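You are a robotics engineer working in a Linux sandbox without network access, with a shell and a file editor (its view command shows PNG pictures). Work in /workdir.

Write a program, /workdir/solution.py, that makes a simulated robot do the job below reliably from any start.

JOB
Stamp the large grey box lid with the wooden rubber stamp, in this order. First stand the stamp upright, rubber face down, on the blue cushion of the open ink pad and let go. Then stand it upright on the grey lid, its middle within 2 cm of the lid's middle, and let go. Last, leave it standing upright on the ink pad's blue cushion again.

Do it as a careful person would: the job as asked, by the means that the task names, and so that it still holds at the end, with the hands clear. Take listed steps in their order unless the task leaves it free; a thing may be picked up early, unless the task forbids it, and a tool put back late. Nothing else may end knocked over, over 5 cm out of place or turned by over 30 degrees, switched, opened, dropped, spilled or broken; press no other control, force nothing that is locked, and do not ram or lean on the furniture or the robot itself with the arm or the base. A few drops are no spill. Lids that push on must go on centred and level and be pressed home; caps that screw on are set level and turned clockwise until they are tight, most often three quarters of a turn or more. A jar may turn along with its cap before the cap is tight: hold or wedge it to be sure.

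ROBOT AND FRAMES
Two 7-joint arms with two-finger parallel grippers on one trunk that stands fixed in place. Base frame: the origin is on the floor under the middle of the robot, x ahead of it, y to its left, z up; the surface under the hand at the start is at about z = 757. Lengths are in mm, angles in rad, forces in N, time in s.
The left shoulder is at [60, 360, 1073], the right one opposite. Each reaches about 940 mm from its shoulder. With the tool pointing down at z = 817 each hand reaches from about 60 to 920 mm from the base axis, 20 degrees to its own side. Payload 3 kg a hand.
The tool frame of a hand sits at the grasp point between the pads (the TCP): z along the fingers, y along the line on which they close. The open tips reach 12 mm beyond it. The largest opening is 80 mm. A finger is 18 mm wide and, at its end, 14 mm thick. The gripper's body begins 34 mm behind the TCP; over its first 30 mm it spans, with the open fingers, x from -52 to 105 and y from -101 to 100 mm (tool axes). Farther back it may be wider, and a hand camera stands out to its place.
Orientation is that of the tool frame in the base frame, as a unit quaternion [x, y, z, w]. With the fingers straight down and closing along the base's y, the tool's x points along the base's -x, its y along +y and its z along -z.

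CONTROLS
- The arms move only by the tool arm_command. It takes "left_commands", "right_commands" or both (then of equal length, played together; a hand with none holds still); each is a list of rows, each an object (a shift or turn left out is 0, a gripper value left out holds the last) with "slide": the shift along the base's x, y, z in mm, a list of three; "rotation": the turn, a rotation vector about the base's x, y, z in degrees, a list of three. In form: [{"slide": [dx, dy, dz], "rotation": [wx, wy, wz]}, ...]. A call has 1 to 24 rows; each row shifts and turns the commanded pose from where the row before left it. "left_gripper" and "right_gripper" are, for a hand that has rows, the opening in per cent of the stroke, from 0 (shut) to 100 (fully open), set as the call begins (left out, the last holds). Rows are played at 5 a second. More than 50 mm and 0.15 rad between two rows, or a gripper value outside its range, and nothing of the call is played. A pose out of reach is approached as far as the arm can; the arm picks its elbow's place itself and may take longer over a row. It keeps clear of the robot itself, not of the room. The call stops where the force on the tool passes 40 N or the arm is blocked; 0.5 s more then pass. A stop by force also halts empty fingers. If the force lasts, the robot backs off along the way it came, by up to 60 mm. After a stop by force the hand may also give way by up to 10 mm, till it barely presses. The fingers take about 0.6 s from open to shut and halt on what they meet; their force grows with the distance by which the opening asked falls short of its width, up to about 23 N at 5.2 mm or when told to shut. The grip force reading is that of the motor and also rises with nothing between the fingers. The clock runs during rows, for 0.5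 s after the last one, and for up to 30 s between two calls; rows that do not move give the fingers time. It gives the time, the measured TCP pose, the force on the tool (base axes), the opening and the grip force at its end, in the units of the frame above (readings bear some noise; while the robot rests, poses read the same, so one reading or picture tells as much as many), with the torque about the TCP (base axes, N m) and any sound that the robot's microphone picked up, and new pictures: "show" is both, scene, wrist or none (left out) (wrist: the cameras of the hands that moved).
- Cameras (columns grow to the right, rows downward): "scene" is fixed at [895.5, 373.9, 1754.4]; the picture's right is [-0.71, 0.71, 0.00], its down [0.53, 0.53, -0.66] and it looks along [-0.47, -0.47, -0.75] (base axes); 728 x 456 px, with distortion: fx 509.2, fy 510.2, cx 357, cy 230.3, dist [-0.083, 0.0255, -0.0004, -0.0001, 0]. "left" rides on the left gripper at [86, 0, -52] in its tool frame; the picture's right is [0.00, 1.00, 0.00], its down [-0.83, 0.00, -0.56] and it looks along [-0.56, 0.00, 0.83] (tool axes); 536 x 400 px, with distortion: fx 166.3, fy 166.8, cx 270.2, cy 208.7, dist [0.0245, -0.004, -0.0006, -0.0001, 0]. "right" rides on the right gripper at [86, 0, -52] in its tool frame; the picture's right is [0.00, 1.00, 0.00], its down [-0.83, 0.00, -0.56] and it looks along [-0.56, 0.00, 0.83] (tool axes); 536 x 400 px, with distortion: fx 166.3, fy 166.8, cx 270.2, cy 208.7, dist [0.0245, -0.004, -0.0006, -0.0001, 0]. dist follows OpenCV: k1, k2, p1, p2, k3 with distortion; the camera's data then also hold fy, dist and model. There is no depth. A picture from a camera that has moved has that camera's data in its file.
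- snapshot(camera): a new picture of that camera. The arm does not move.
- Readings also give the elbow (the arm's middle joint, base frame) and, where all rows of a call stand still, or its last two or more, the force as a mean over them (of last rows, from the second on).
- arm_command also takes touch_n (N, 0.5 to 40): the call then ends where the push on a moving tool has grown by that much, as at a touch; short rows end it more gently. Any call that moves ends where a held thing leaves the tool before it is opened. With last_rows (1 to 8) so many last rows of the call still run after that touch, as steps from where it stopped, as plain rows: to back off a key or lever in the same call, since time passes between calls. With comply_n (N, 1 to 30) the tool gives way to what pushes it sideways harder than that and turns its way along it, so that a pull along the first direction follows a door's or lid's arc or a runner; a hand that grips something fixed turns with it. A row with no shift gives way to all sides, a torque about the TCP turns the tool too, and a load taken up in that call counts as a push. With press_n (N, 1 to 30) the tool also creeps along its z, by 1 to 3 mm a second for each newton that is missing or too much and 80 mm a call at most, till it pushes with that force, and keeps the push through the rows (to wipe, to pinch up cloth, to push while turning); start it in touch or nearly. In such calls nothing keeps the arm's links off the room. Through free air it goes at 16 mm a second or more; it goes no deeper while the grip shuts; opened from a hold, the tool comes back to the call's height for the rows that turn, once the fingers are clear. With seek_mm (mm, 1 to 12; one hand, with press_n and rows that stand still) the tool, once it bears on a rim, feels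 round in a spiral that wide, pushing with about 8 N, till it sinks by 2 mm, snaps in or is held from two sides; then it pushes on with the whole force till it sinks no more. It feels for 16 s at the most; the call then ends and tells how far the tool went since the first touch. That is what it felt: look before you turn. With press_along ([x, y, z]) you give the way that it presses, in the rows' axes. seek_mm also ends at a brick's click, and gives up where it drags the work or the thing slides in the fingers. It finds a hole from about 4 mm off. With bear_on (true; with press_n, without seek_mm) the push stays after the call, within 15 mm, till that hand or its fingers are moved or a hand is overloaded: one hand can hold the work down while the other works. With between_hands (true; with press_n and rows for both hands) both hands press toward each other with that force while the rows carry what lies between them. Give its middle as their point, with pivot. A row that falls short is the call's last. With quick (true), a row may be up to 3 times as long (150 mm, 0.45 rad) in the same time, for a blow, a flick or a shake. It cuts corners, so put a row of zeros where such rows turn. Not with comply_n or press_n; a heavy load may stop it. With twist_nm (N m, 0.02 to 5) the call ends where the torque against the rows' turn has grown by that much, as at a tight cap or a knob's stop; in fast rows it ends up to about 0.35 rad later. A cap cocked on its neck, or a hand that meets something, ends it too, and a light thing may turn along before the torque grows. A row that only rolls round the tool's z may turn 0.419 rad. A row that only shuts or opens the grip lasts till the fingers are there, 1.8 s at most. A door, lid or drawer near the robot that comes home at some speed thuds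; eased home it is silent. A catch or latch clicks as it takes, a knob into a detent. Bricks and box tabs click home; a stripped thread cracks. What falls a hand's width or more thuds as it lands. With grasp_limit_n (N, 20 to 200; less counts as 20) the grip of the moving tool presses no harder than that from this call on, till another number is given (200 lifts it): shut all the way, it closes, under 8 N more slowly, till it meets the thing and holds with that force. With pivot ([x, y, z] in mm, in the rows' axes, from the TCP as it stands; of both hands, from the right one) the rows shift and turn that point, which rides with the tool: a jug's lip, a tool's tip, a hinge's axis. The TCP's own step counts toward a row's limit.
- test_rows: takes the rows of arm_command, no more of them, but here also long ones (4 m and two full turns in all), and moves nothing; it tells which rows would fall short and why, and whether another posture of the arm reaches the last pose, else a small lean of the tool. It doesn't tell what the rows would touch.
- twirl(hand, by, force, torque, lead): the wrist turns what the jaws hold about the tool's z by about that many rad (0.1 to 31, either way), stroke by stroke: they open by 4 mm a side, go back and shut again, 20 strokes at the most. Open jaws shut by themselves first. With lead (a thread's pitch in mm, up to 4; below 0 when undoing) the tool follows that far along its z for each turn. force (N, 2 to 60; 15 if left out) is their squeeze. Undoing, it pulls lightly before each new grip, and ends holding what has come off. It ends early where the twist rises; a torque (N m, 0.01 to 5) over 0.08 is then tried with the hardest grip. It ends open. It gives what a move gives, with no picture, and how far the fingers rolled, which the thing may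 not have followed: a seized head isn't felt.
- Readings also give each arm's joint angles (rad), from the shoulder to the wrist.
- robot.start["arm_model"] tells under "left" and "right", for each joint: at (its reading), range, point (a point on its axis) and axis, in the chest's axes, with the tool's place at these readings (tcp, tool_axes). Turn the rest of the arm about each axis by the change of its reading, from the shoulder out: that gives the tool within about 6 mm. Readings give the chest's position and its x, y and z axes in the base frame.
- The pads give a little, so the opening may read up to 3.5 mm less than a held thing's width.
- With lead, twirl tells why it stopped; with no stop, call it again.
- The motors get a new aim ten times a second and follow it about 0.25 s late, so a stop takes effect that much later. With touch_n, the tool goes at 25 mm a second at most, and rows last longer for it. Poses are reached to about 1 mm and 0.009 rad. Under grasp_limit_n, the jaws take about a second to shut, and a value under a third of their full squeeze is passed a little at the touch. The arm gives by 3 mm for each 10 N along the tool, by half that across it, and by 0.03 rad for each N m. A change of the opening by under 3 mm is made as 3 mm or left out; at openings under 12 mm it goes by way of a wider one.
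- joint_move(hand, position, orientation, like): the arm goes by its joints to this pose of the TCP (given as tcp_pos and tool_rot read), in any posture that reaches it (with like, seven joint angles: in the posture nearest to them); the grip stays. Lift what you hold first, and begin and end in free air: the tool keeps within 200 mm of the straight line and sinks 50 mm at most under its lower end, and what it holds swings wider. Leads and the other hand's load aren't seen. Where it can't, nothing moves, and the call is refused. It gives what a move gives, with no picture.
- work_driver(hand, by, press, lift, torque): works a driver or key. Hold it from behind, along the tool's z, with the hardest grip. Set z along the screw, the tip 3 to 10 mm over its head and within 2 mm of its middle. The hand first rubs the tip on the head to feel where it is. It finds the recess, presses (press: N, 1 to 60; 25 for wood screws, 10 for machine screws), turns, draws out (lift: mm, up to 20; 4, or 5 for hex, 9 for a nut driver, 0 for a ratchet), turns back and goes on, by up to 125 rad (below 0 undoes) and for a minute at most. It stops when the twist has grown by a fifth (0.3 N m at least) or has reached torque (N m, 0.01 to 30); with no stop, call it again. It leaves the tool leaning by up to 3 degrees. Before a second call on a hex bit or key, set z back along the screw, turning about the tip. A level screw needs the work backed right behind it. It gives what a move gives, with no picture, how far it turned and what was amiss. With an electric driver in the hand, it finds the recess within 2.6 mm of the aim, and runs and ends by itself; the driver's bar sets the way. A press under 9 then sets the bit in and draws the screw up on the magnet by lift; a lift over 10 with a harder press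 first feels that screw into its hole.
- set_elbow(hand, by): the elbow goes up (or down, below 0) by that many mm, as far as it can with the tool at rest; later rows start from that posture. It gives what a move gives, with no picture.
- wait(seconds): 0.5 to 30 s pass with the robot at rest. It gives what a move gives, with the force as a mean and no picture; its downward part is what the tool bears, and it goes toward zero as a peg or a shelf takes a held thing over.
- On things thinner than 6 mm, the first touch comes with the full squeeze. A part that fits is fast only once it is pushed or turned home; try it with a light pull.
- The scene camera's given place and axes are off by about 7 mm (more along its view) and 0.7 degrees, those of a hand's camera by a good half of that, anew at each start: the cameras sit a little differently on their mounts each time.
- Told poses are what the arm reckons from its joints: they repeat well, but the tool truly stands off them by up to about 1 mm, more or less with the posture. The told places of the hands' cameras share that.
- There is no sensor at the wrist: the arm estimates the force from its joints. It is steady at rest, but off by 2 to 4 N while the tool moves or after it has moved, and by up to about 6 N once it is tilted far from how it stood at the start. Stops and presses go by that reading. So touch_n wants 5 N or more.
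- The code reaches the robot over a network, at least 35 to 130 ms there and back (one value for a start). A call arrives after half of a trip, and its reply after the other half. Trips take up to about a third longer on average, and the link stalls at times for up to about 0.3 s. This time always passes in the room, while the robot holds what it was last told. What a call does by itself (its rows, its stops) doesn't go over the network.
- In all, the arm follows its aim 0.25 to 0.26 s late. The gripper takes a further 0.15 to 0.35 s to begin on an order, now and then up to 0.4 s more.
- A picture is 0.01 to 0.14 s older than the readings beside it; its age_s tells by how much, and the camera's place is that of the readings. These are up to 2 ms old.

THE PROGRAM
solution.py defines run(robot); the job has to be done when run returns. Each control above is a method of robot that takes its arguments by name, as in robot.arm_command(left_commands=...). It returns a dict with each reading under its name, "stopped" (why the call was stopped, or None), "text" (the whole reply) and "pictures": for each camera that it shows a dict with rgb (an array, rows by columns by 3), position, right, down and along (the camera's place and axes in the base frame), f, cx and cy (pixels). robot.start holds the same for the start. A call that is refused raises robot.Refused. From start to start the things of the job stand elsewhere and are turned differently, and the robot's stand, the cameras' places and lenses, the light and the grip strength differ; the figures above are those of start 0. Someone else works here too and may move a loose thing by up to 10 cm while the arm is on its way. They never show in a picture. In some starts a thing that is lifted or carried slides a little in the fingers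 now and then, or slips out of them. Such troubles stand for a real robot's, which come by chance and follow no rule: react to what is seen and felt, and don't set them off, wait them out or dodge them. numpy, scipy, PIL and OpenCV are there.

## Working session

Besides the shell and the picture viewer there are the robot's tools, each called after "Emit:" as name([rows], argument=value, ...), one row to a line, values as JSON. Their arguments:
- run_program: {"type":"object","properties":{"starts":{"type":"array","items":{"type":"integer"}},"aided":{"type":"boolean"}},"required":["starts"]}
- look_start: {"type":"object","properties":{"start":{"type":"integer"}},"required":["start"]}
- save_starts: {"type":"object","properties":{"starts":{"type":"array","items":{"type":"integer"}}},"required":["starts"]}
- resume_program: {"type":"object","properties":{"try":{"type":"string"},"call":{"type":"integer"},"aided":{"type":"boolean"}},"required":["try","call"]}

Start 0 reads:
clock: 0.0
left_tcp_pos: [618.6, 23.1, 969.9]
left_tool_rot: [0.0, 1.0, 0.0, 0.0]
left_wrist_force: [0.0, 0.0, 0.0]
left_moment: [0.0, 0.0, 0.0]
left_grip_width: 80.1
left_gripper_force: 0.1
left_joint angles: [0.463, 0.414, 0.091, 1.768, -0.044, 0.962, 0.569]
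left_elbow: [238.1, 263.1, 1329.0]
right_tcp_pos: [255.4, -731.9, 1035.8]
right_tool_rot: [0.001, 1.0, 0.0, 0.0]
right_wrist_force: [0.0, 0.0, 0.0]
right_moment: [0.0, 0.0, 0.0]
right_grip_width: 80.1
right_gripper_force: 0.1
right_joint angles: [-1.091, -0.344, 0.005, 2.532, 0.002, 0.951, -1.087]
right_elbow: [47.0, -334.1, 1398.0]
chest position: [0.0, 0.1, 1073.0]
chest axes: [[1.0, -0.0002, 0.0], [0.0002, 1.0, 0.0], [0.0, 0.0, 1.0]]
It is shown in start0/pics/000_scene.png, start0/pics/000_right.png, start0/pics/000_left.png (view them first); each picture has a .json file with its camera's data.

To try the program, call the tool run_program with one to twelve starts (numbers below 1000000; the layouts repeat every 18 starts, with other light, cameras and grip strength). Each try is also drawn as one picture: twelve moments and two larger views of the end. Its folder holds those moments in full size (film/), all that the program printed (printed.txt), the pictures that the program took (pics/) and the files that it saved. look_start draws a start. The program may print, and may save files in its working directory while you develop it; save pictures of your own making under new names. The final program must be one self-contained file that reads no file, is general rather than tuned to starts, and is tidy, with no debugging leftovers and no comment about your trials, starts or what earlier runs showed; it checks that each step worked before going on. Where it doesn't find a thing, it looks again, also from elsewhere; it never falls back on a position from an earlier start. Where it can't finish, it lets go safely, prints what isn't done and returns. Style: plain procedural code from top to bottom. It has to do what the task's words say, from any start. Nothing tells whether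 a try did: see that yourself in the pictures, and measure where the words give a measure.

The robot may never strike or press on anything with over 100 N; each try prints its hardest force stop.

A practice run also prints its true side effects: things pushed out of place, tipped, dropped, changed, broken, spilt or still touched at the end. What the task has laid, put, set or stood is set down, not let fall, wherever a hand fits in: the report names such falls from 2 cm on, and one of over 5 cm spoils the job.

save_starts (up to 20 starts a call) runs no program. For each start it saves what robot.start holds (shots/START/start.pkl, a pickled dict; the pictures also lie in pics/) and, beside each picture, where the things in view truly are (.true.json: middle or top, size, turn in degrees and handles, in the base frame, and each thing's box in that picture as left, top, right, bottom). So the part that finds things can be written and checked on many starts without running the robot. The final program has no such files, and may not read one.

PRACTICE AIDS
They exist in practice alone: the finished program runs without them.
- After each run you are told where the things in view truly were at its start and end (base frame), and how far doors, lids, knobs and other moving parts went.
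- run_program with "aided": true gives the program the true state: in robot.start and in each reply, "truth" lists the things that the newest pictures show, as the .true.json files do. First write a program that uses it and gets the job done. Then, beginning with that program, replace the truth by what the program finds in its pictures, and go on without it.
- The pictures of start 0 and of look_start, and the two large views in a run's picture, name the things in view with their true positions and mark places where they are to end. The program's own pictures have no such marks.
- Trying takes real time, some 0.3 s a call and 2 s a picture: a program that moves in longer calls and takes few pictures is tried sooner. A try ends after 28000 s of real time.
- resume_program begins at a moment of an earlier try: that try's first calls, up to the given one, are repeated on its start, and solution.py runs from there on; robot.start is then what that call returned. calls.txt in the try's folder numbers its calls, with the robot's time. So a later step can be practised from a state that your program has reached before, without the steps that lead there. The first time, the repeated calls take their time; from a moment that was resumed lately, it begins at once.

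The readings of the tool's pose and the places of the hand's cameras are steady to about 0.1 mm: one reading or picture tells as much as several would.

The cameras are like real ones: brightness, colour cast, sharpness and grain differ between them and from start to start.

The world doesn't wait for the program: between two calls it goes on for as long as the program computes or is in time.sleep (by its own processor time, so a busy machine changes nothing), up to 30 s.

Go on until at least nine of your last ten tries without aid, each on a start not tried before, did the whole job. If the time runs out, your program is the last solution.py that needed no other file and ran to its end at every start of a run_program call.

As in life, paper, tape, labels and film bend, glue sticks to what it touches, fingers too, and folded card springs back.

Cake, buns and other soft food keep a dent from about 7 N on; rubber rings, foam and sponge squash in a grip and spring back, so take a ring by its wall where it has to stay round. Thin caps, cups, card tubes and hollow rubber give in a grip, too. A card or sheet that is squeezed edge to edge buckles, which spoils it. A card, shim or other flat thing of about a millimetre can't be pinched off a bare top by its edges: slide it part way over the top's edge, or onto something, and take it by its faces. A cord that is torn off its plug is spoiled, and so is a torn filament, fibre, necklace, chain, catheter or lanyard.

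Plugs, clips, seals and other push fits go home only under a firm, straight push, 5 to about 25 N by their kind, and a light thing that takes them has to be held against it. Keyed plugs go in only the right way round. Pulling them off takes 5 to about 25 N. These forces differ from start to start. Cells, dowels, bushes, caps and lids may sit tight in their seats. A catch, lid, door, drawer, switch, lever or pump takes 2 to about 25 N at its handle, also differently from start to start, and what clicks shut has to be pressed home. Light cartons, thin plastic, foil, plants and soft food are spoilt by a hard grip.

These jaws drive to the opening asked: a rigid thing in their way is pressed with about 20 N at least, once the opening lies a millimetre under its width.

```bash
cd /workdir; ls -laR . | head -50; cat start0/pics/*.json
```

```text
.:
total 16
drwxr-xr-x  4 agent agent 4096 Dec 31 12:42 .
drwxr-xr-x 22 root  root  4096 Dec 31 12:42 ..
drwxr-xr-x  2 agent agent 4096 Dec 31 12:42 pics
drwxr-xr-x  3 agent agent 4096 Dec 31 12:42 start0

./pics:
total 8
drwxr-xr-x 2 agent agent 4096 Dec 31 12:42 .
drwxr-xr-x 4 agent agent 4096 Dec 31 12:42 ..

./start0:
total 12
drwxr-xr-x 3 agent agent 4096 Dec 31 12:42 .
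drwxr-xr-x 4 agent agent 4096 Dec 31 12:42 ..
drwxr-xr-x 2 agent agent 4096 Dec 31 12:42 pics

./start0/pics:
total 1104
drwxr-xr-x 2 agent agent   4096 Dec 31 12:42 .
drwxr-xr-x 3 agent agent   4096 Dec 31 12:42 ..
-rw-r--r-- 1 agent agent    271 Jan  1  1970 000_left.json
-rw-r--r-- 1 agent agent 327128 Jan  1  1970 000_left.png
-rw-r--r-- 1 agent agent    275 Jan  1  1970 000_right.json
-rw-r--r-- 1 agent agent 278539 Jan  1  1970 000_right.png
-rw-r--r-- 1 agent agent    275 Jan  1  1970 000_scene.json
-rw-r--r-- 1 agent agent 495629 Jan  1  1970 000_scene.png
{"position": [532.1, 22.6, 1021.4], "right": [0.0014, 1.0, -0.0038], "down": [0.8277, 0.0009, 0.5612], "along": [0.5612, -0.004, -0.8277], "f": 166.3, "cx": 270.2, "cy": 208.7, "fy": 166.8, "dist": [0.0245, -0.004, -0.0006, -0.0001, 0], "model": "radial", "age_s": 0.083}{"position": [168.7, -731.2, 1087.9], "right": [0.0034, 1.0, -0.0034], "down": [0.8273, -0.0009, 0.5618], "along": [0.5618, -0.0048, -0.8273], "f": 166.3, "cx": 270.2, "cy": 208.7, "fy": 166.8, "dist": [0.0245, -0.004, -0.0006, -0.0001, 0], "model": "radial", "age_s": 0.089}{"position": [895.5, 373.9, 1754.4], "right": [-0.7057, 0.7085, 0.0], "down": [0.5313, 0.5291, -0.6616], "along": [-0.4688, -0.4669, -0.7498], "f": 509.2, "cx": 357.0, "cy": 230.3, "fy": 510.2, "dist": [-0.083, 0.0255, -0.0004, -0.0001, 0], "model": "radial", "age_s": 0.081}
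```

View /workdir/start0/pics/000_scene.png

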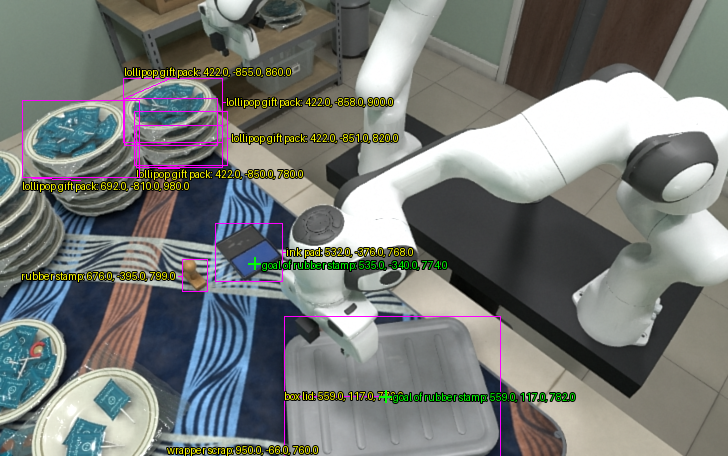

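View /workdir/start0/pics/000_left.png

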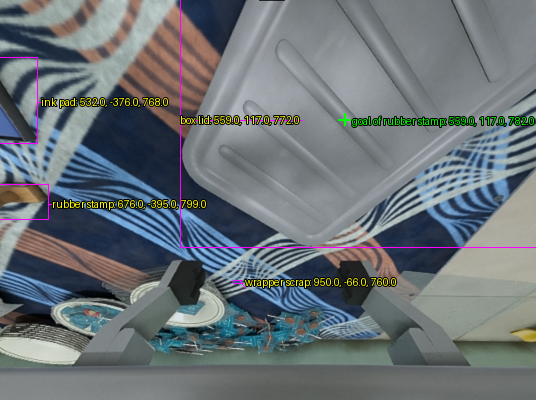

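View /workdir/start0/pics/000_right.png

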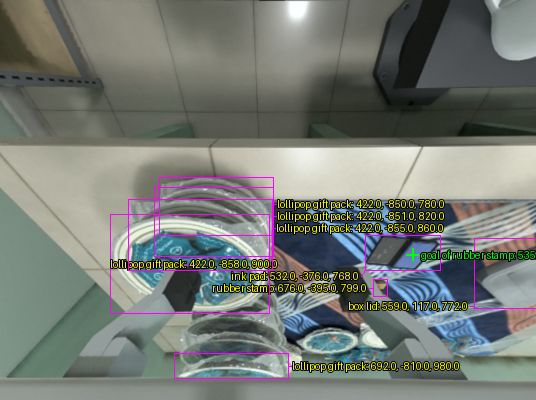

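Emit:
save_starts(starts=[0,1,2,3,4,5,6,7,8,9,10,11,12,13,14,15,16,17])

```text
shots/0: start.pkl, pics/000_scene.true.json, pics/000_right.true.json, pics/000_left.true.json
shots/1: start.pkl, pics/000_scene.true.json, pics/000_right.true.json, pics/000_left.true.json
shots/2: start.pkl, pics/000_scene.true.json, pics/000_right.true.json, pics/000_left.true.json
shots/3: start.pkl, pics/000_scene.true.json, pics/000_right.true.json, pics/000_left.true.json
shots/4: start.pkl, pics/000_scene.true.json, pics/000_right.true.json, pics/000_left.true.json
shots/5: start.pkl, pics/000_scene.true.json, pics/000_right.true.json, pics/000_left.true.json
shots/6: start.pkl, pics/000_scene.true.json, pics/000_right.true.json, pics/000_left.true.json
shots/7: start.pkl, pics/000_scene.true.json, pics/000_right.true.json, pics/000_left.true.json
shots/8: start.pkl, pics/000_scene.true.json, pics/000_right.true.json, pics/000_left.true.json
shots/9: start.pkl, pics/000_scene.true.json, pics/000_right.true.json, pics/000_left.true.json
shots/10: start.pkl, pics/000_scene.true.json, pics/000_right.true.json, pics/000_left.true.json
shots/11: start.pkl, pics/000_scene.true.json, pics/000_right.true.json, pics/000_left.true.json
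shots/12: start.pkl, pics/000_scene.true.json, pics/000_right.true.json, pics/000_left.true.json
shots/13: start.pkl, pics/000_scene.true.json, pics/000_right.true.json, pics/000_left.true.json
shots/14: start.pkl, pics/000_scene.true.json, pics/000_right.true.json, pics/000_left.true.json
shots/15: start.pkl, pics/000_scene.true.json, pics/000_right.true.json, pics/000_left.true.json
shots/16: start.pkl, pics/000_scene.true.json, pics/000_right.true.json, pics/000_left.true.json
shots/17: start.pkl, pics/000_scene.true.json, pics/000_right.true.json, pics/000_left.true.json
```

```bash
cd /workdir; ls shots/0 shots/0/pics; cat shots/0/pics/000_scene.true.json; nproc; free -g; python3 -c "
import pickle,cv2,scipy,numpy,sys
print(cv2.__version__,scipy.__version__,numpy.__version__,sys.version)
s=pickle.load(open('shots/0/start.pkl','rb'))
for k,v in s.items():
    if k=='pictures':
        for c,p in v.items(): print(c,{a:(b if a!='rgb' else b.shape) for a,b in p.items()})
    else: print(k,repr(v))
"; pip list 2>/dev/null
```

```text
shots/0:
pics
start.pkl

shots/0/pics:
000_left.json
000_left.png
000_left.true.json
000_right.json
000_right.png
000_right.true.json
000_scene.json
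000_scene.png
000_scene.true.json
{"time_s": 0.0, "things": [{"name": "rubber stamp", "centre": [676.0, -395.0, 799.0], "size": [62.0, 32.0, 78.0], "yaw": -90.0, "tilt": 0, "foot_top_z": [760.0, 838.0], "handles": [[676.0, -395.0, 821.0]], "box": [182, 259, 207, 291]}, {"name": "ink pad", "top": [535.0, -340.0, 774.0], "size": [96.0, 58.0], "yaw": 174.0}, {"name": "box lid", "centre": [559.0, 117.0, 772.0], "size": [400.0, 300.0, 24.0], "yaw": -37.0, "tilt": 0, "foot_top_z": [760.0, 783.0], "box": [284, 316, 500, 472]}, {"name": "lollipop gift pack", "centre": [422.0, -858.0, 900.0], "size": [244.0, 244.0, 40.0], "yaw": -5.0, "tilt": 0, "foot_top_z": [880.0, 920.0], "box": [123, 78, 222, 142]}, {"name": "lollipop gift pack", "centre": [422.0, -855.0, 860.0], "size": [244.0, 244.0, 40.0], "yaw": 180.0, "tilt": 0, "foot_top_z": [840.0, 880.0], "box": [124, 98, 217, 145]}, {"name": "lollipop gift pack", "centre": [422.0, -851.0, 820.0], "size": [244.0, 244.0, 40.0], "yaw": -10.0, "tilt": 0, "foot_top_z": [800.0, 840.0], "box": [134, 111, 227, 165]}, {"name": "lollipop gift pack", "centre": [422.0, -850.0, 780.0], "size": [244.0, 244.0, 40.0], "yaw": 180.0, "tilt": 0, "foot_top_z": [760.0, 800.0], "box": [136, 125, 222, 167]}, {"name": "wrapper scrap", "centre": [950.0, -66.0, 760.0], "corners": [[956.0, -77.0, 760.0], [955.0, -55.0, 760.0], [943.0, -56.0, 760.0], [945.0, -78.0, 760.0]], "top_z": 760.0, "own_corners": [[943.0, -56.0, 760.0], [945.0, -78.0, 760.0], [956.0, -77.0, 760.0], [955.0, -55.0, 760.0]], "lies_open": 1.0, "box": [167, 461, 178, 470]}, {"name": "ink pad", "centre": [532.0, -376.0, 768.0], "size": [110.0, 144.0, 16.0], "yaw": 174.0, "tilt": 0, "foot_top_z": [760.0, 776.0], "box": [215, 223, 282, 281]}, {"name": "lollipop gift pack", "centre": [692.0, -810.0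, 980.0], "size": [244.0, 244.0, 40.0], "yaw": 10.0, "tilt": 0, "foot_top_z": [960.0, 1000.0], "box": [22, 100, 139, 177]}]}2
               total        used        free      shared  buff/cache   available
Mem:               3           0           3           0           0           3
Swap:              0           0           0
4.12.0 1.16.1 2.3.5 3.13.15 (main, Aug  5 2026, 12:25:43) [GCC 15.3.0]
stopped None
text 'clock: 0.0\nleft_tcp_pos: [618.6, 23.1, 969.9]\nleft_tool_rot: [0.0, 1.0, 0.0, 0.0]\nleft_wrist_force: [0.0, 0.0, 0.0]\nleft_moment: [0.0, 0.0, 0.0]\nleft_grip_width: 80.1\nleft_gripper_force: 0.1\nleft_joint angles: [0.463, 0.414, 0.091, 1.768, -0.044, 0.962, 0.569]\nleft_elbow: [238.1, 263.1, 1329.0]\nright_tcp_pos: [255.4, -731.9, 1035.8]\nright_tool_rot: [0.001, 1.0, 0.0, 0.0]\nright_wrist_force: [0.0, 0.0, 0.0]\nright_moment: [0.0, 0.0, 0.0]\nright_grip_width: 80.1\nright_gripper_force: 0.1\nright_joint angles: [-1.091, -0.344, 0.005, 2.532, 0.002, 0.951, -1.087]\nright_elbow: [47.0, -334.1, 1398.0]\nchest position: [0.0, 0.1, 1073.0]\nchest axes: [[1.0, -0.0002, 0.0], [0.0002, 1.0, 0.0], [0.0, 0.0, 1.0]]'
clock 0.0
left_tcp_pos [618.6, 23.1, 969.9]
left_tool_rot [0.0, 1.0, 0.0, 0.0]
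left_wrist_force [0.0, 0.0, 0.0]
left_moment [0.0, 0.0, 0.0]
left_grip_width 80.1
left_gripper_force 0.1
left_joint angles [0.463, 0.414, 0.091, 1.768, -0.044, 0.962, 0.569]
left_elbow [238.1, 263.1, 1329.0]
right_tcp_pos [255.4, -731.9, 1035.8]
right_tool_rot [0.001, 1.0, 0.0, 0.0]
right_wrist_force [0.0, 0.0, 0.0]
right_moment [0.0, 0.0, 0.0]
right_grip_width 80.1
right_gripper_force 0.1
right_joint angles [-1.091, -0.344, 0.005, 2.532, 0.002, 0.951, -1.087]
right_elbow [47.0, -334.1, 1398.0]
chest position [0.0, 0.1, 1073.0]
chest axes [[1.0, -0.0002, 0.0], [0.0002, 1.0, 0.0], [0.0, 0.0, 1.0]]
scene {'position': array([ 895.5,  373.9, 1754.4]), 'right': array([-0.7057,  0.7085,  0.    ]), 'down': array([ 0.5313,  0.5291, -0.6616]), 'along': array([-0.4688, -0.4669, -0.7498]), 'f': 509.2, 'cx': 357.0, 'cy': 230.3, 'fy': 510.2, 'dist': array([-0.083 ,  0.0255, -0.0004, -0.0001,  0.    ]), 'model': 'radial', 'age_s': 0.081, 'rgb': (456, 728, 3)}
right {'position': array([ 168.7, -731.2, 1087.9]), 'right': array([ 0.0034,  1.    , -0.0034]), 'down': array([ 0.8273, -0.0009,  0.5618]), 'along': array([ 0.5618, -0.0048, -0.8273]), 'f': 166.3, 'cx': 270.2, 'cy': 208.7, 'fy': 166.8, 'dist': array([ 0.0245, -0.004 , -0.0006, -0.0001,  0.    ]), 'model': 'radial', 'age_s': 0.089, 'rgb': (400, 536, 3)}
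left {'position': array([ 532.1,   22.6, 1021.4]), 'right': array([ 0.0014,  1.    , -0.0038]), 'down': array([0.8277, 0.0009, 0.5612]), 'along': array([ 0.5612, -0.004 , -0.8277]), 'f': 166.3, 'cx': 270.2, 'cy': 208.7, 'fy': 166.8, 'dist': array([ 0.0245, -0.004 , -0.0006, -0.0001,  0.    ]), 'model': 'radial', 'age_s': 0.083, 'rgb': (400, 536, 3)}
arm_model {'left': {'at': [0.46216, 0.41417, 0.09023, 1.76784, -0.04346, 0.96185, 0.56985], 'range': [[-2.86234, 2.86234], [-1.72788, 1.72788], [-2.86234, 2.86234], [0.10472, 3.03687], [-2.86234, 2.86234], [-0.57596, 3.12414], [-3.64774, 2.07694]], 'point': [[60.0, 360.0, 0.0], [60.0, 360.0, 0.0], [173.8, 303.3, 289.3], [237.8, 263.1, 256.2], [544.6, 70.8, 104.1], [544.6, 70.8, 104.1], [618.6, 23.2, -3.0]], 'axis': [[0.0, 0.0, -1.0], [0.4458, 0.8951, 0.0], [-0.3602, 0.1794, -0.9155], [0.5179, 0.8547, -0.0363], [-0.6904, 0.4426, 0.5723], [0.5393, 0.8421, -0.0007], [0.0007, 0.0004, 1.0]], 'slides': [False, False, False, False, False, False, False], 'tcp': [618.6, 23.2, -103.0], 'tool_axes': [[-1.0, -0.0002, 0.0007], [-0.0002, 1.0, -0.0004], [-0.0007, -0.0004, -1.0]]}, 'right': {'at': [-1.09153, -0.34313, 0.00454, 2.53282, 0.00227, 0.95138, -1.08682], 'range': [[-2.86234, 2.86234], [-1.72788, 1.72788], [-2.86234, 2.86234], [0.10472, 3.03687], [-2.86234, 2.86234], [-0.57596, 3.12414], [-3.64774, 2.07694]], 'point': [[60.0, -360.0, 0.0], [60.0, -360.0, 0.0], [11.0, -265.7, 297.6], [47.1, -334.4, 325.3], [214.6, -653.8, 169.7], [214.6, -653.8, 169.7], [255.4, -731.8, 62.8]], 'axis': [[0.0, 0.0, 1.0], [0.8873, 0.4611, 0.0], [-0.1551, 0.2985, 0.9417], [0.8854, 0.4649, -0.0015], [0.3778, -0.7215, -0.5802], [0.886, 0.4637, 0.0003], [0.0005, -0.0003, -1.0]], 'slides': [False, False, False, False, False, False, False], 'tcp': [255.5, -731.9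, -37.2], 'tool_axes': [[-1.0, 0.0018, -0.0005], [0.0018, 1.0, -0.0003], [0.0005, -0.0003, -1.0]]}}
```

```bash
cd /workdir; cat > tab.py <<'E'
import pickle,json,sys,cv2,numpy as np
ims=[]
for i in range(18):
    s=pickle.load(open(f'shots/{i}/start.pkl','rb'))
    th={}
    others=set()
    for c in ('scene','left','right'):
        for t in json.load(open(f'shots/{i}/pics/000_{c}.true.json'))['things']:
            if t['name'] in('rubber stamp','box lid','ink pad'): th[t['name']+('T' if 'top' in t else '')]=t
            else: others.add(t['name'])
    print(i,'L',s['left_tcp_pos'],s['left_tool_rot'],'R',s['right_tcp_pos'],'cam',s['pictures']['scene']['position'],s['pictures']['scene']['f'],s['pictures']['left']['f'],s['chest position'])
    for k,t in sorted(th.items()): print('    ',k,t.get('centre',t.get('top')),t['size'],t['yaw'],t.get('tilt'),t.get('foot_top_z'))
    print('    ',others)
    ims.append(s['pictures']['scene']['rgb'])
for k in range(3):
    a=[cv2.resize(x,(728,456)) for x in ims[6*k:6*k+6]]
    cv2.imwrite(f'pics/m{k}.png',np.vstack([np.hstack(a[j:j+2]) for j in (0,2,4)])[...,::-1])
E
python3 tab.py
```

```text
0 L [618.6, 23.1, 969.9] [0.0, 1.0, 0.0, 0.0] R [255.4, -731.9, 1035.8] cam [ 895.5  373.9 1754.4] 509.2 166.3 [0.0, 0.1, 1073.0]
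     box lid [559.0, 117.0, 772.0] [400.0, 300.0, 24.0] -37.0 0 [760.0, 783.0]
     ink pad [532.0, -376.0, 768.0] [110.0, 144.0, 16.0] 174.0 0 [760.0, 776.0]
     ink padT [535.0, -340.0, 774.0] [96.0, 58.0] 174.0 None None
     rubber stamp [676.0, -395.0, 799.0] [62.0, 32.0, 78.0] -90.0 0 [760.0, 838.0]
     {'wrapper scrap', 'lollipop gift pack'}
1 L [570.3, 235.3, 1010.1] [0.0, 1.0, 0.0, 0.0] R [567.5, -287.8, 1073.4] cam [1068.9  360.1 1430.1] 571.6 166.3 [-0.2, -0.3, 1073.1]
     box lid [574.0, 63.0, 772.0] [400.0, 300.0, 24.0] 169.0 0 [760.0, 783.0]
     ink pad [469.0, -222.0, 768.0] [110.0, 144.0, 16.0] 165.0 0 [760.0, 776.0]
     ink padT [479.0, -187.0, 774.0] [96.0, 58.0] 165.0 None None
     rubber stamp [866.0, -79.0, 799.0] [62.0, 32.0, 78.0] -90.0 0 [760.0, 838.0]
     set()
2 L [480.0, 72.5, 1040.7] [0.0, 1.0, 0.0, 0.0] R [471.4, -284.5, 1001.9] cam [ 988.9  280.3 1613.4] 520.9 166.3 [-0.1, 0.1, 1073.0]
     box lid [640.0, 173.0, 772.0] [400.0, 300.0, 24.0] -5.0 0 [760.0, 783.0]
     ink pad [567.0, -126.0, 768.0] [110.0, 144.0, 16.0] -18.0 0 [760.0, 776.0]
     ink padT [556.0, -161.0, 774.0] [96.0, 58.0] -18.0 None None
     rubber stamp [647.0, -312.0, 799.0] [62.0, 32.0, 78.0] -90.0 0 [760.0, 838.0]
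     set()
3 L [628.6, 272.4, 1050.7] [0.0, 1.0, 0.0, 0.0] R [445.8, -738.9, 984.2] cam [ 1161.9 -1219.8  1746.2] 571.6 166.3 [-0.1, -0.1, 1073.1]
     box lid [649.0, 256.0, 772.0] [400.0, 300.0, 24.0] -121.0 0 [760.0, 783.0]
     ink padT [749.0, -81.0, 774.0] [96.0, 58.0] -93.0 None None
     rubber stamp [852.0, -233.0, 799.0] [62.0, 32.0, 78.0] -90.0 0 [760.0, 838.0]
     {'lollipop gift pack'}
4 L [408.3, 45.0, 1053.7] [0.0, 1.0, 0.0, 0.0] R [510.8, -410.0, 1000.7] cam [1018.4  782.1 1799.2] 571.6 166.3 [-0.2, 0.1, 1073.0]
     box lid [603.0, 199.0, 772.0] [400.0, 300.0, 24.0] -110.0 0 [760.0, 783.0]
     ink pad [477.0, -448.0, 768.0] [110.0, 144.0, 16.0] -160.0 0 [760.0, 776.0]
     ink padT [465.0, -414.0, 774.0] [96.0, 58.0] -160.0 None None
     rubber stamp [655.0, -151.0, 799.0] [62.0, 32.0, 78.0] -90.0 0 [760.0, 838.0]
     {'lollipop gift pack'}
5 L [608.1, 168.7, 1014.9] [0.001, 1.0, 0.0, 0.0] R [461.9, -352.0, 994.1] cam [1267.8   60.6 1576.4] 571.6 166.3 [-0.1, -0.1, 1072.8]
     box lid [631.0, 251.0, 772.0] [400.0, 300.0, 24.0] 88.0 0 [760.0, 783.0]
     ink pad [762.0, -316.0, 768.0] [110.0, 144.0, 16.0] -14.0 0 [760.0, 776.0]
     ink padT [753.0, -351.0, 774.0] [96.0, 58.0] -14.0 None None
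     rubber stamp [584.0, -214.0, 799.0] [62.0, 32.0, 78.0] -90.0 0 [760.0, 838.0]
     set()
6 L [643.9, 172.1, 1028.3] [0.0, 1.0, 0.0, 0.0] R [434.6, -320.5, 1002.2] cam [1194.6  616.  1419.6] 571.6 166.3 [0.0, -0.0, 1072.9]
     box lid [758.0, 216.0, 772.0] [400.0, 300.0, 24.0] -98.0 0 [760.0, 783.0]
     ink pad [608.0, -260.0, 768.0] [110.0, 144.0, 16.0] 110.0 0 [760.0, 776.0]
     ink padT [642.0, -248.0, 774.0] [96.0, 58.0] 110.0 None None
     rubber stamp [904.0, -358.0, 799.0] [62.0, 32.0, 78.0] -90.0 0 [760.0, 838.0]
     set()
7 L [549.3, 185.8, 1049.3] [0.0, 1.0, 0.0, 0.0] R [520.7, -213.3, 1064.9] cam [ 828.8  588.2 1595.8] 435.7 166.3 [-0.0, -0.0, 1072.9]
     box lid [704.0, 261.0, 772.0] [400.0, 300.0, 24.0] 76.0 0 [760.0, 783.0]
     ink pad [529.0, -83.0, 768.0] [110.0, 144.0, 16.0] 22.0 0 [760.0, 776.0]
     ink padT [542.0, -117.0, 774.0] [96.0, 58.0] 22.0 None None
     rubber stamp [682.0, -210.0, 799.0] [62.0, 32.0, 78.0] -90.0 0 [760.0, 838.0]
     set()
8 L [643.5, 35.4, 996.4] [0.0, 1.0, 0.0, 0.0] R [503.5, -446.7, 1051.5] cam [1085.7 -340.4 1517. ] 476.8 166.3 [-0.0, 0.0, 1073.2]
     box lid [667.0, 74.0, 772.0] [400.0, 300.0, 24.0] -99.0 0 [760.0, 783.0]
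     ink pad [446.0, -367.0, 768.0] [110.0, 144.0, 16.0] -37.0 0 [760.0, 776.0]
     ink padT [424.0, -396.0, 774.0] [96.0, 58.0] -37.0 None None
     rubber stamp [646.0, -298.0, 799.0] [62.0, 32.0, 78.0] -90.0 0 [760.0, 838.0]
     {'wrapper scrap', 'lollipop gift pack', 'lollipop'}
9 L [672.3, 111.4, 1068.0] [0.0, 1.0, 0.0, 0.0] R [287.2, -713.2, 1008.0] cam [1040.  -914.3 1517.4] 571.6 166.3 [-0.1, -0.2, 1073.1]
     box lid [673.0, 69.0, 772.0] [400.0, 300.0, 24.0] -178.0 0 [760.0, 783.0]
     ink pad [642.0, -196.0, 768.0] [110.0, 144.0, 16.0] -5.0 0 [760.0, 776.0]
     ink padT [639.0, -232.0, 774.0] [96.0, 58.0] -5.0 None None
     rubber stamp [734.0, -356.0, 799.0] [62.0, 32.0, 78.0] -90.0 0 [760.0, 838.0]
     {'lollipop gift pack'}
10 L [505.0, 200.5, 1013.7] [0.0, 1.0, 0.0, 0.0] R [461.1, -241.4, 1062.7] cam [ 960.7  432.7 1551.5] 558.2 166.3 [-0.0, -0.2, 1073.1]
     box lid [560.0, 241.0, 772.0] [400.0, 300.0, 24.0] 177.0 0 [760.0, 783.0]
     ink pad [534.0, -46.0, 768.0] [110.0, 144.0, 16.0] -35.0 0 [760.0, 776.0]
     ink padT [513.0, -76.0, 774.0] [96.0, 58.0] -35.0 None None
     rubber stamp [601.0, -262.0, 799.0] [62.0, 32.0, 78.0] -90.0 0 [760.0, 838.0]
     set()
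11 L [547.8, 115.5, 999.9] [0.0, 1.0, 0.0, 0.0] R [584.4, -372.3, 1003.8] cam [1014.   543.9 1600.1] 571.6 166.3 [-0.0, -0.1, 1073.0]
     box lid [514.0, 247.0, 772.0] [400.0, 300.0, 24.0] 101.0 0 [760.0, 783.0]
     ink pad [576.0, -389.0, 768.0] [110.0, 144.0, 16.0] -116.0 0 [760.0, 776.0]
     ink padT [543.0, -373.0, 774.0] [96.0, 58.0] -116.0 None None
     rubber stamp [826.0, -205.0, 799.0] [62.0, 32.0, 78.0] -90.0 0 [760.0, 838.0]
     {'lollipop gift pack'}
12 L [572.8, 160.2, 1015.7] [0.0, 1.0, 0.0, 0.0] R [530.9, -377.4, 1058.2] cam [ 750.9  768.7 1385.7] 528.5 166.3 [-0.0, -0.1, 1072.7]
     box lid [603.0, 162.0, 772.0] [400.0, 300.0, 24.0] 24.0 0 [760.0, 783.0]
     ink pad [672.0, -265.0, 768.0] [110.0, 144.0, 16.0] 19.0 0 [760.0, 776.0]
     ink padT [684.0, -299.0, 774.0] [96.0, 58.0] 19.0 None None
     rubber stamp [602.0, -127.0, 799.0] [62.0, 32.0, 78.0] -90.0 0 [760.0, 838.0]
     set()
13 L [666.0, 126.1, 1028.3] [0.0, 1.0, 0.0, 0.0] R [481.9, -228.6, 1071.3] cam [ 296.3  692.4 1365.1] 447.9 166.3 [-0.0, -0.2, 1073.0]
     box lid [621.0, 180.0, 772.0] [400.0, 300.0, 24.0] -171.0 0 [760.0, 783.0]
     ink pad [688.0, -150.0, 768.0] [110.0, 144.0, 16.0] -49.0 0 [760.0, 776.0]
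     ink padT [661.0, -174.0, 774.0] [96.0, 58.0] -49.0 None None
     rubber stamp [551.0, -223.0, 799.0] [62.0, 32.0, 78.0] -90.0 0 [760.0, 838.0]
     {'wrapper scrap'}
14 L [617.1, 140.3, 996.6] [0.0, 1.0, 0.0, -0.001] R [522.1, -361.2, 1044.4] cam [1139.1  445.3 1396.2] 571.6 166.3 [-0.1, 0.1, 1073.1]
     box lid [670.0, 94.0, 772.0] [400.0, 300.0, 24.0] 166.0 0 [760.0, 783.0]
     ink pad [550.0, -354.0, 768.0] [110.0, 144.0, 16.0] 73.0 0 [760.0, 776.0]
     ink padT [585.0, -365.0, 774.0] [96.0, 58.0] 73.0 None None
     rubber stamp [638.0, -161.0, 799.0] [62.0, 32.0, 78.0] -90.0 0 [760.0, 838.0]
     set()
15 L [618.4, 201.4, 1068.1] [0.0, 1.0, 0.0, 0.0] R [334.4, -677.9, 1028.2] cam [ 724.4  506.4 1816.9] 350.9 166.3 [-0.0, 0.0, 1072.9]
     box lid [685.0, 219.0, 772.0] [400.0, 300.0, 24.0] -112.0 0 [760.0, 783.0]
     ink padT [689.0, -137.0, 774.0] [96.0, 58.0] -83.0 None None
     rubber stamp [741.0, -312.0, 799.0] [62.0, 32.0, 78.0] -90.0 0 [760.0, 838.0]
     {'lollipop gift pack'}
16 L [634.7, 112.2, 1031.7] [0.0, 1.0, 0.0, 0.0] R [543.2, -385.1, 1053.1] cam [1017.8  258.9 1656.7] 474.5 166.3 [0.0, 0.1, 1073.0]
     box lid [613.0, 181.0, 772.0] [400.0, 300.0, 24.0] 47.0 0 [760.0, 783.0]
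     ink pad [481.0, -339.0, 768.0] [110.0, 144.0, 16.0] -109.0 0 [760.0, 776.0]
     ink padT [447.0, -327.0, 774.0] [96.0, 58.0] -109.0 None None
     rubber stamp [811.0, -123.0, 799.0] [62.0, 32.0, 78.0] -90.0 0 [760.0, 838.0]
     set()
17 L [525.0, 147.4, 1065.6] [0.0, 1.0, 0.0, 0.0] R [608.4, -284.0, 1063.3] cam [1063.4  705.3 1468.7] 547.3 166.3 [-0.0, -0.1, 1073.1]
     box lid [765.0, 224.0, 772.0] [400.0, 300.0, 24.0] -73.0 0 [760.0, 783.0]
     ink pad [825.0, -251.0, 768.0] [110.0, 144.0, 16.0] -50.0 0 [760.0, 776.0]
     ink padT [797.0, -274.0, 774.0] [96.0, 58.0] -50.0 None None
     rubber stamp [834.0, -92.0, 799.0] [62.0, 32.0, 78.0] -90.0 0 [760.0, 838.0]
     set()
```

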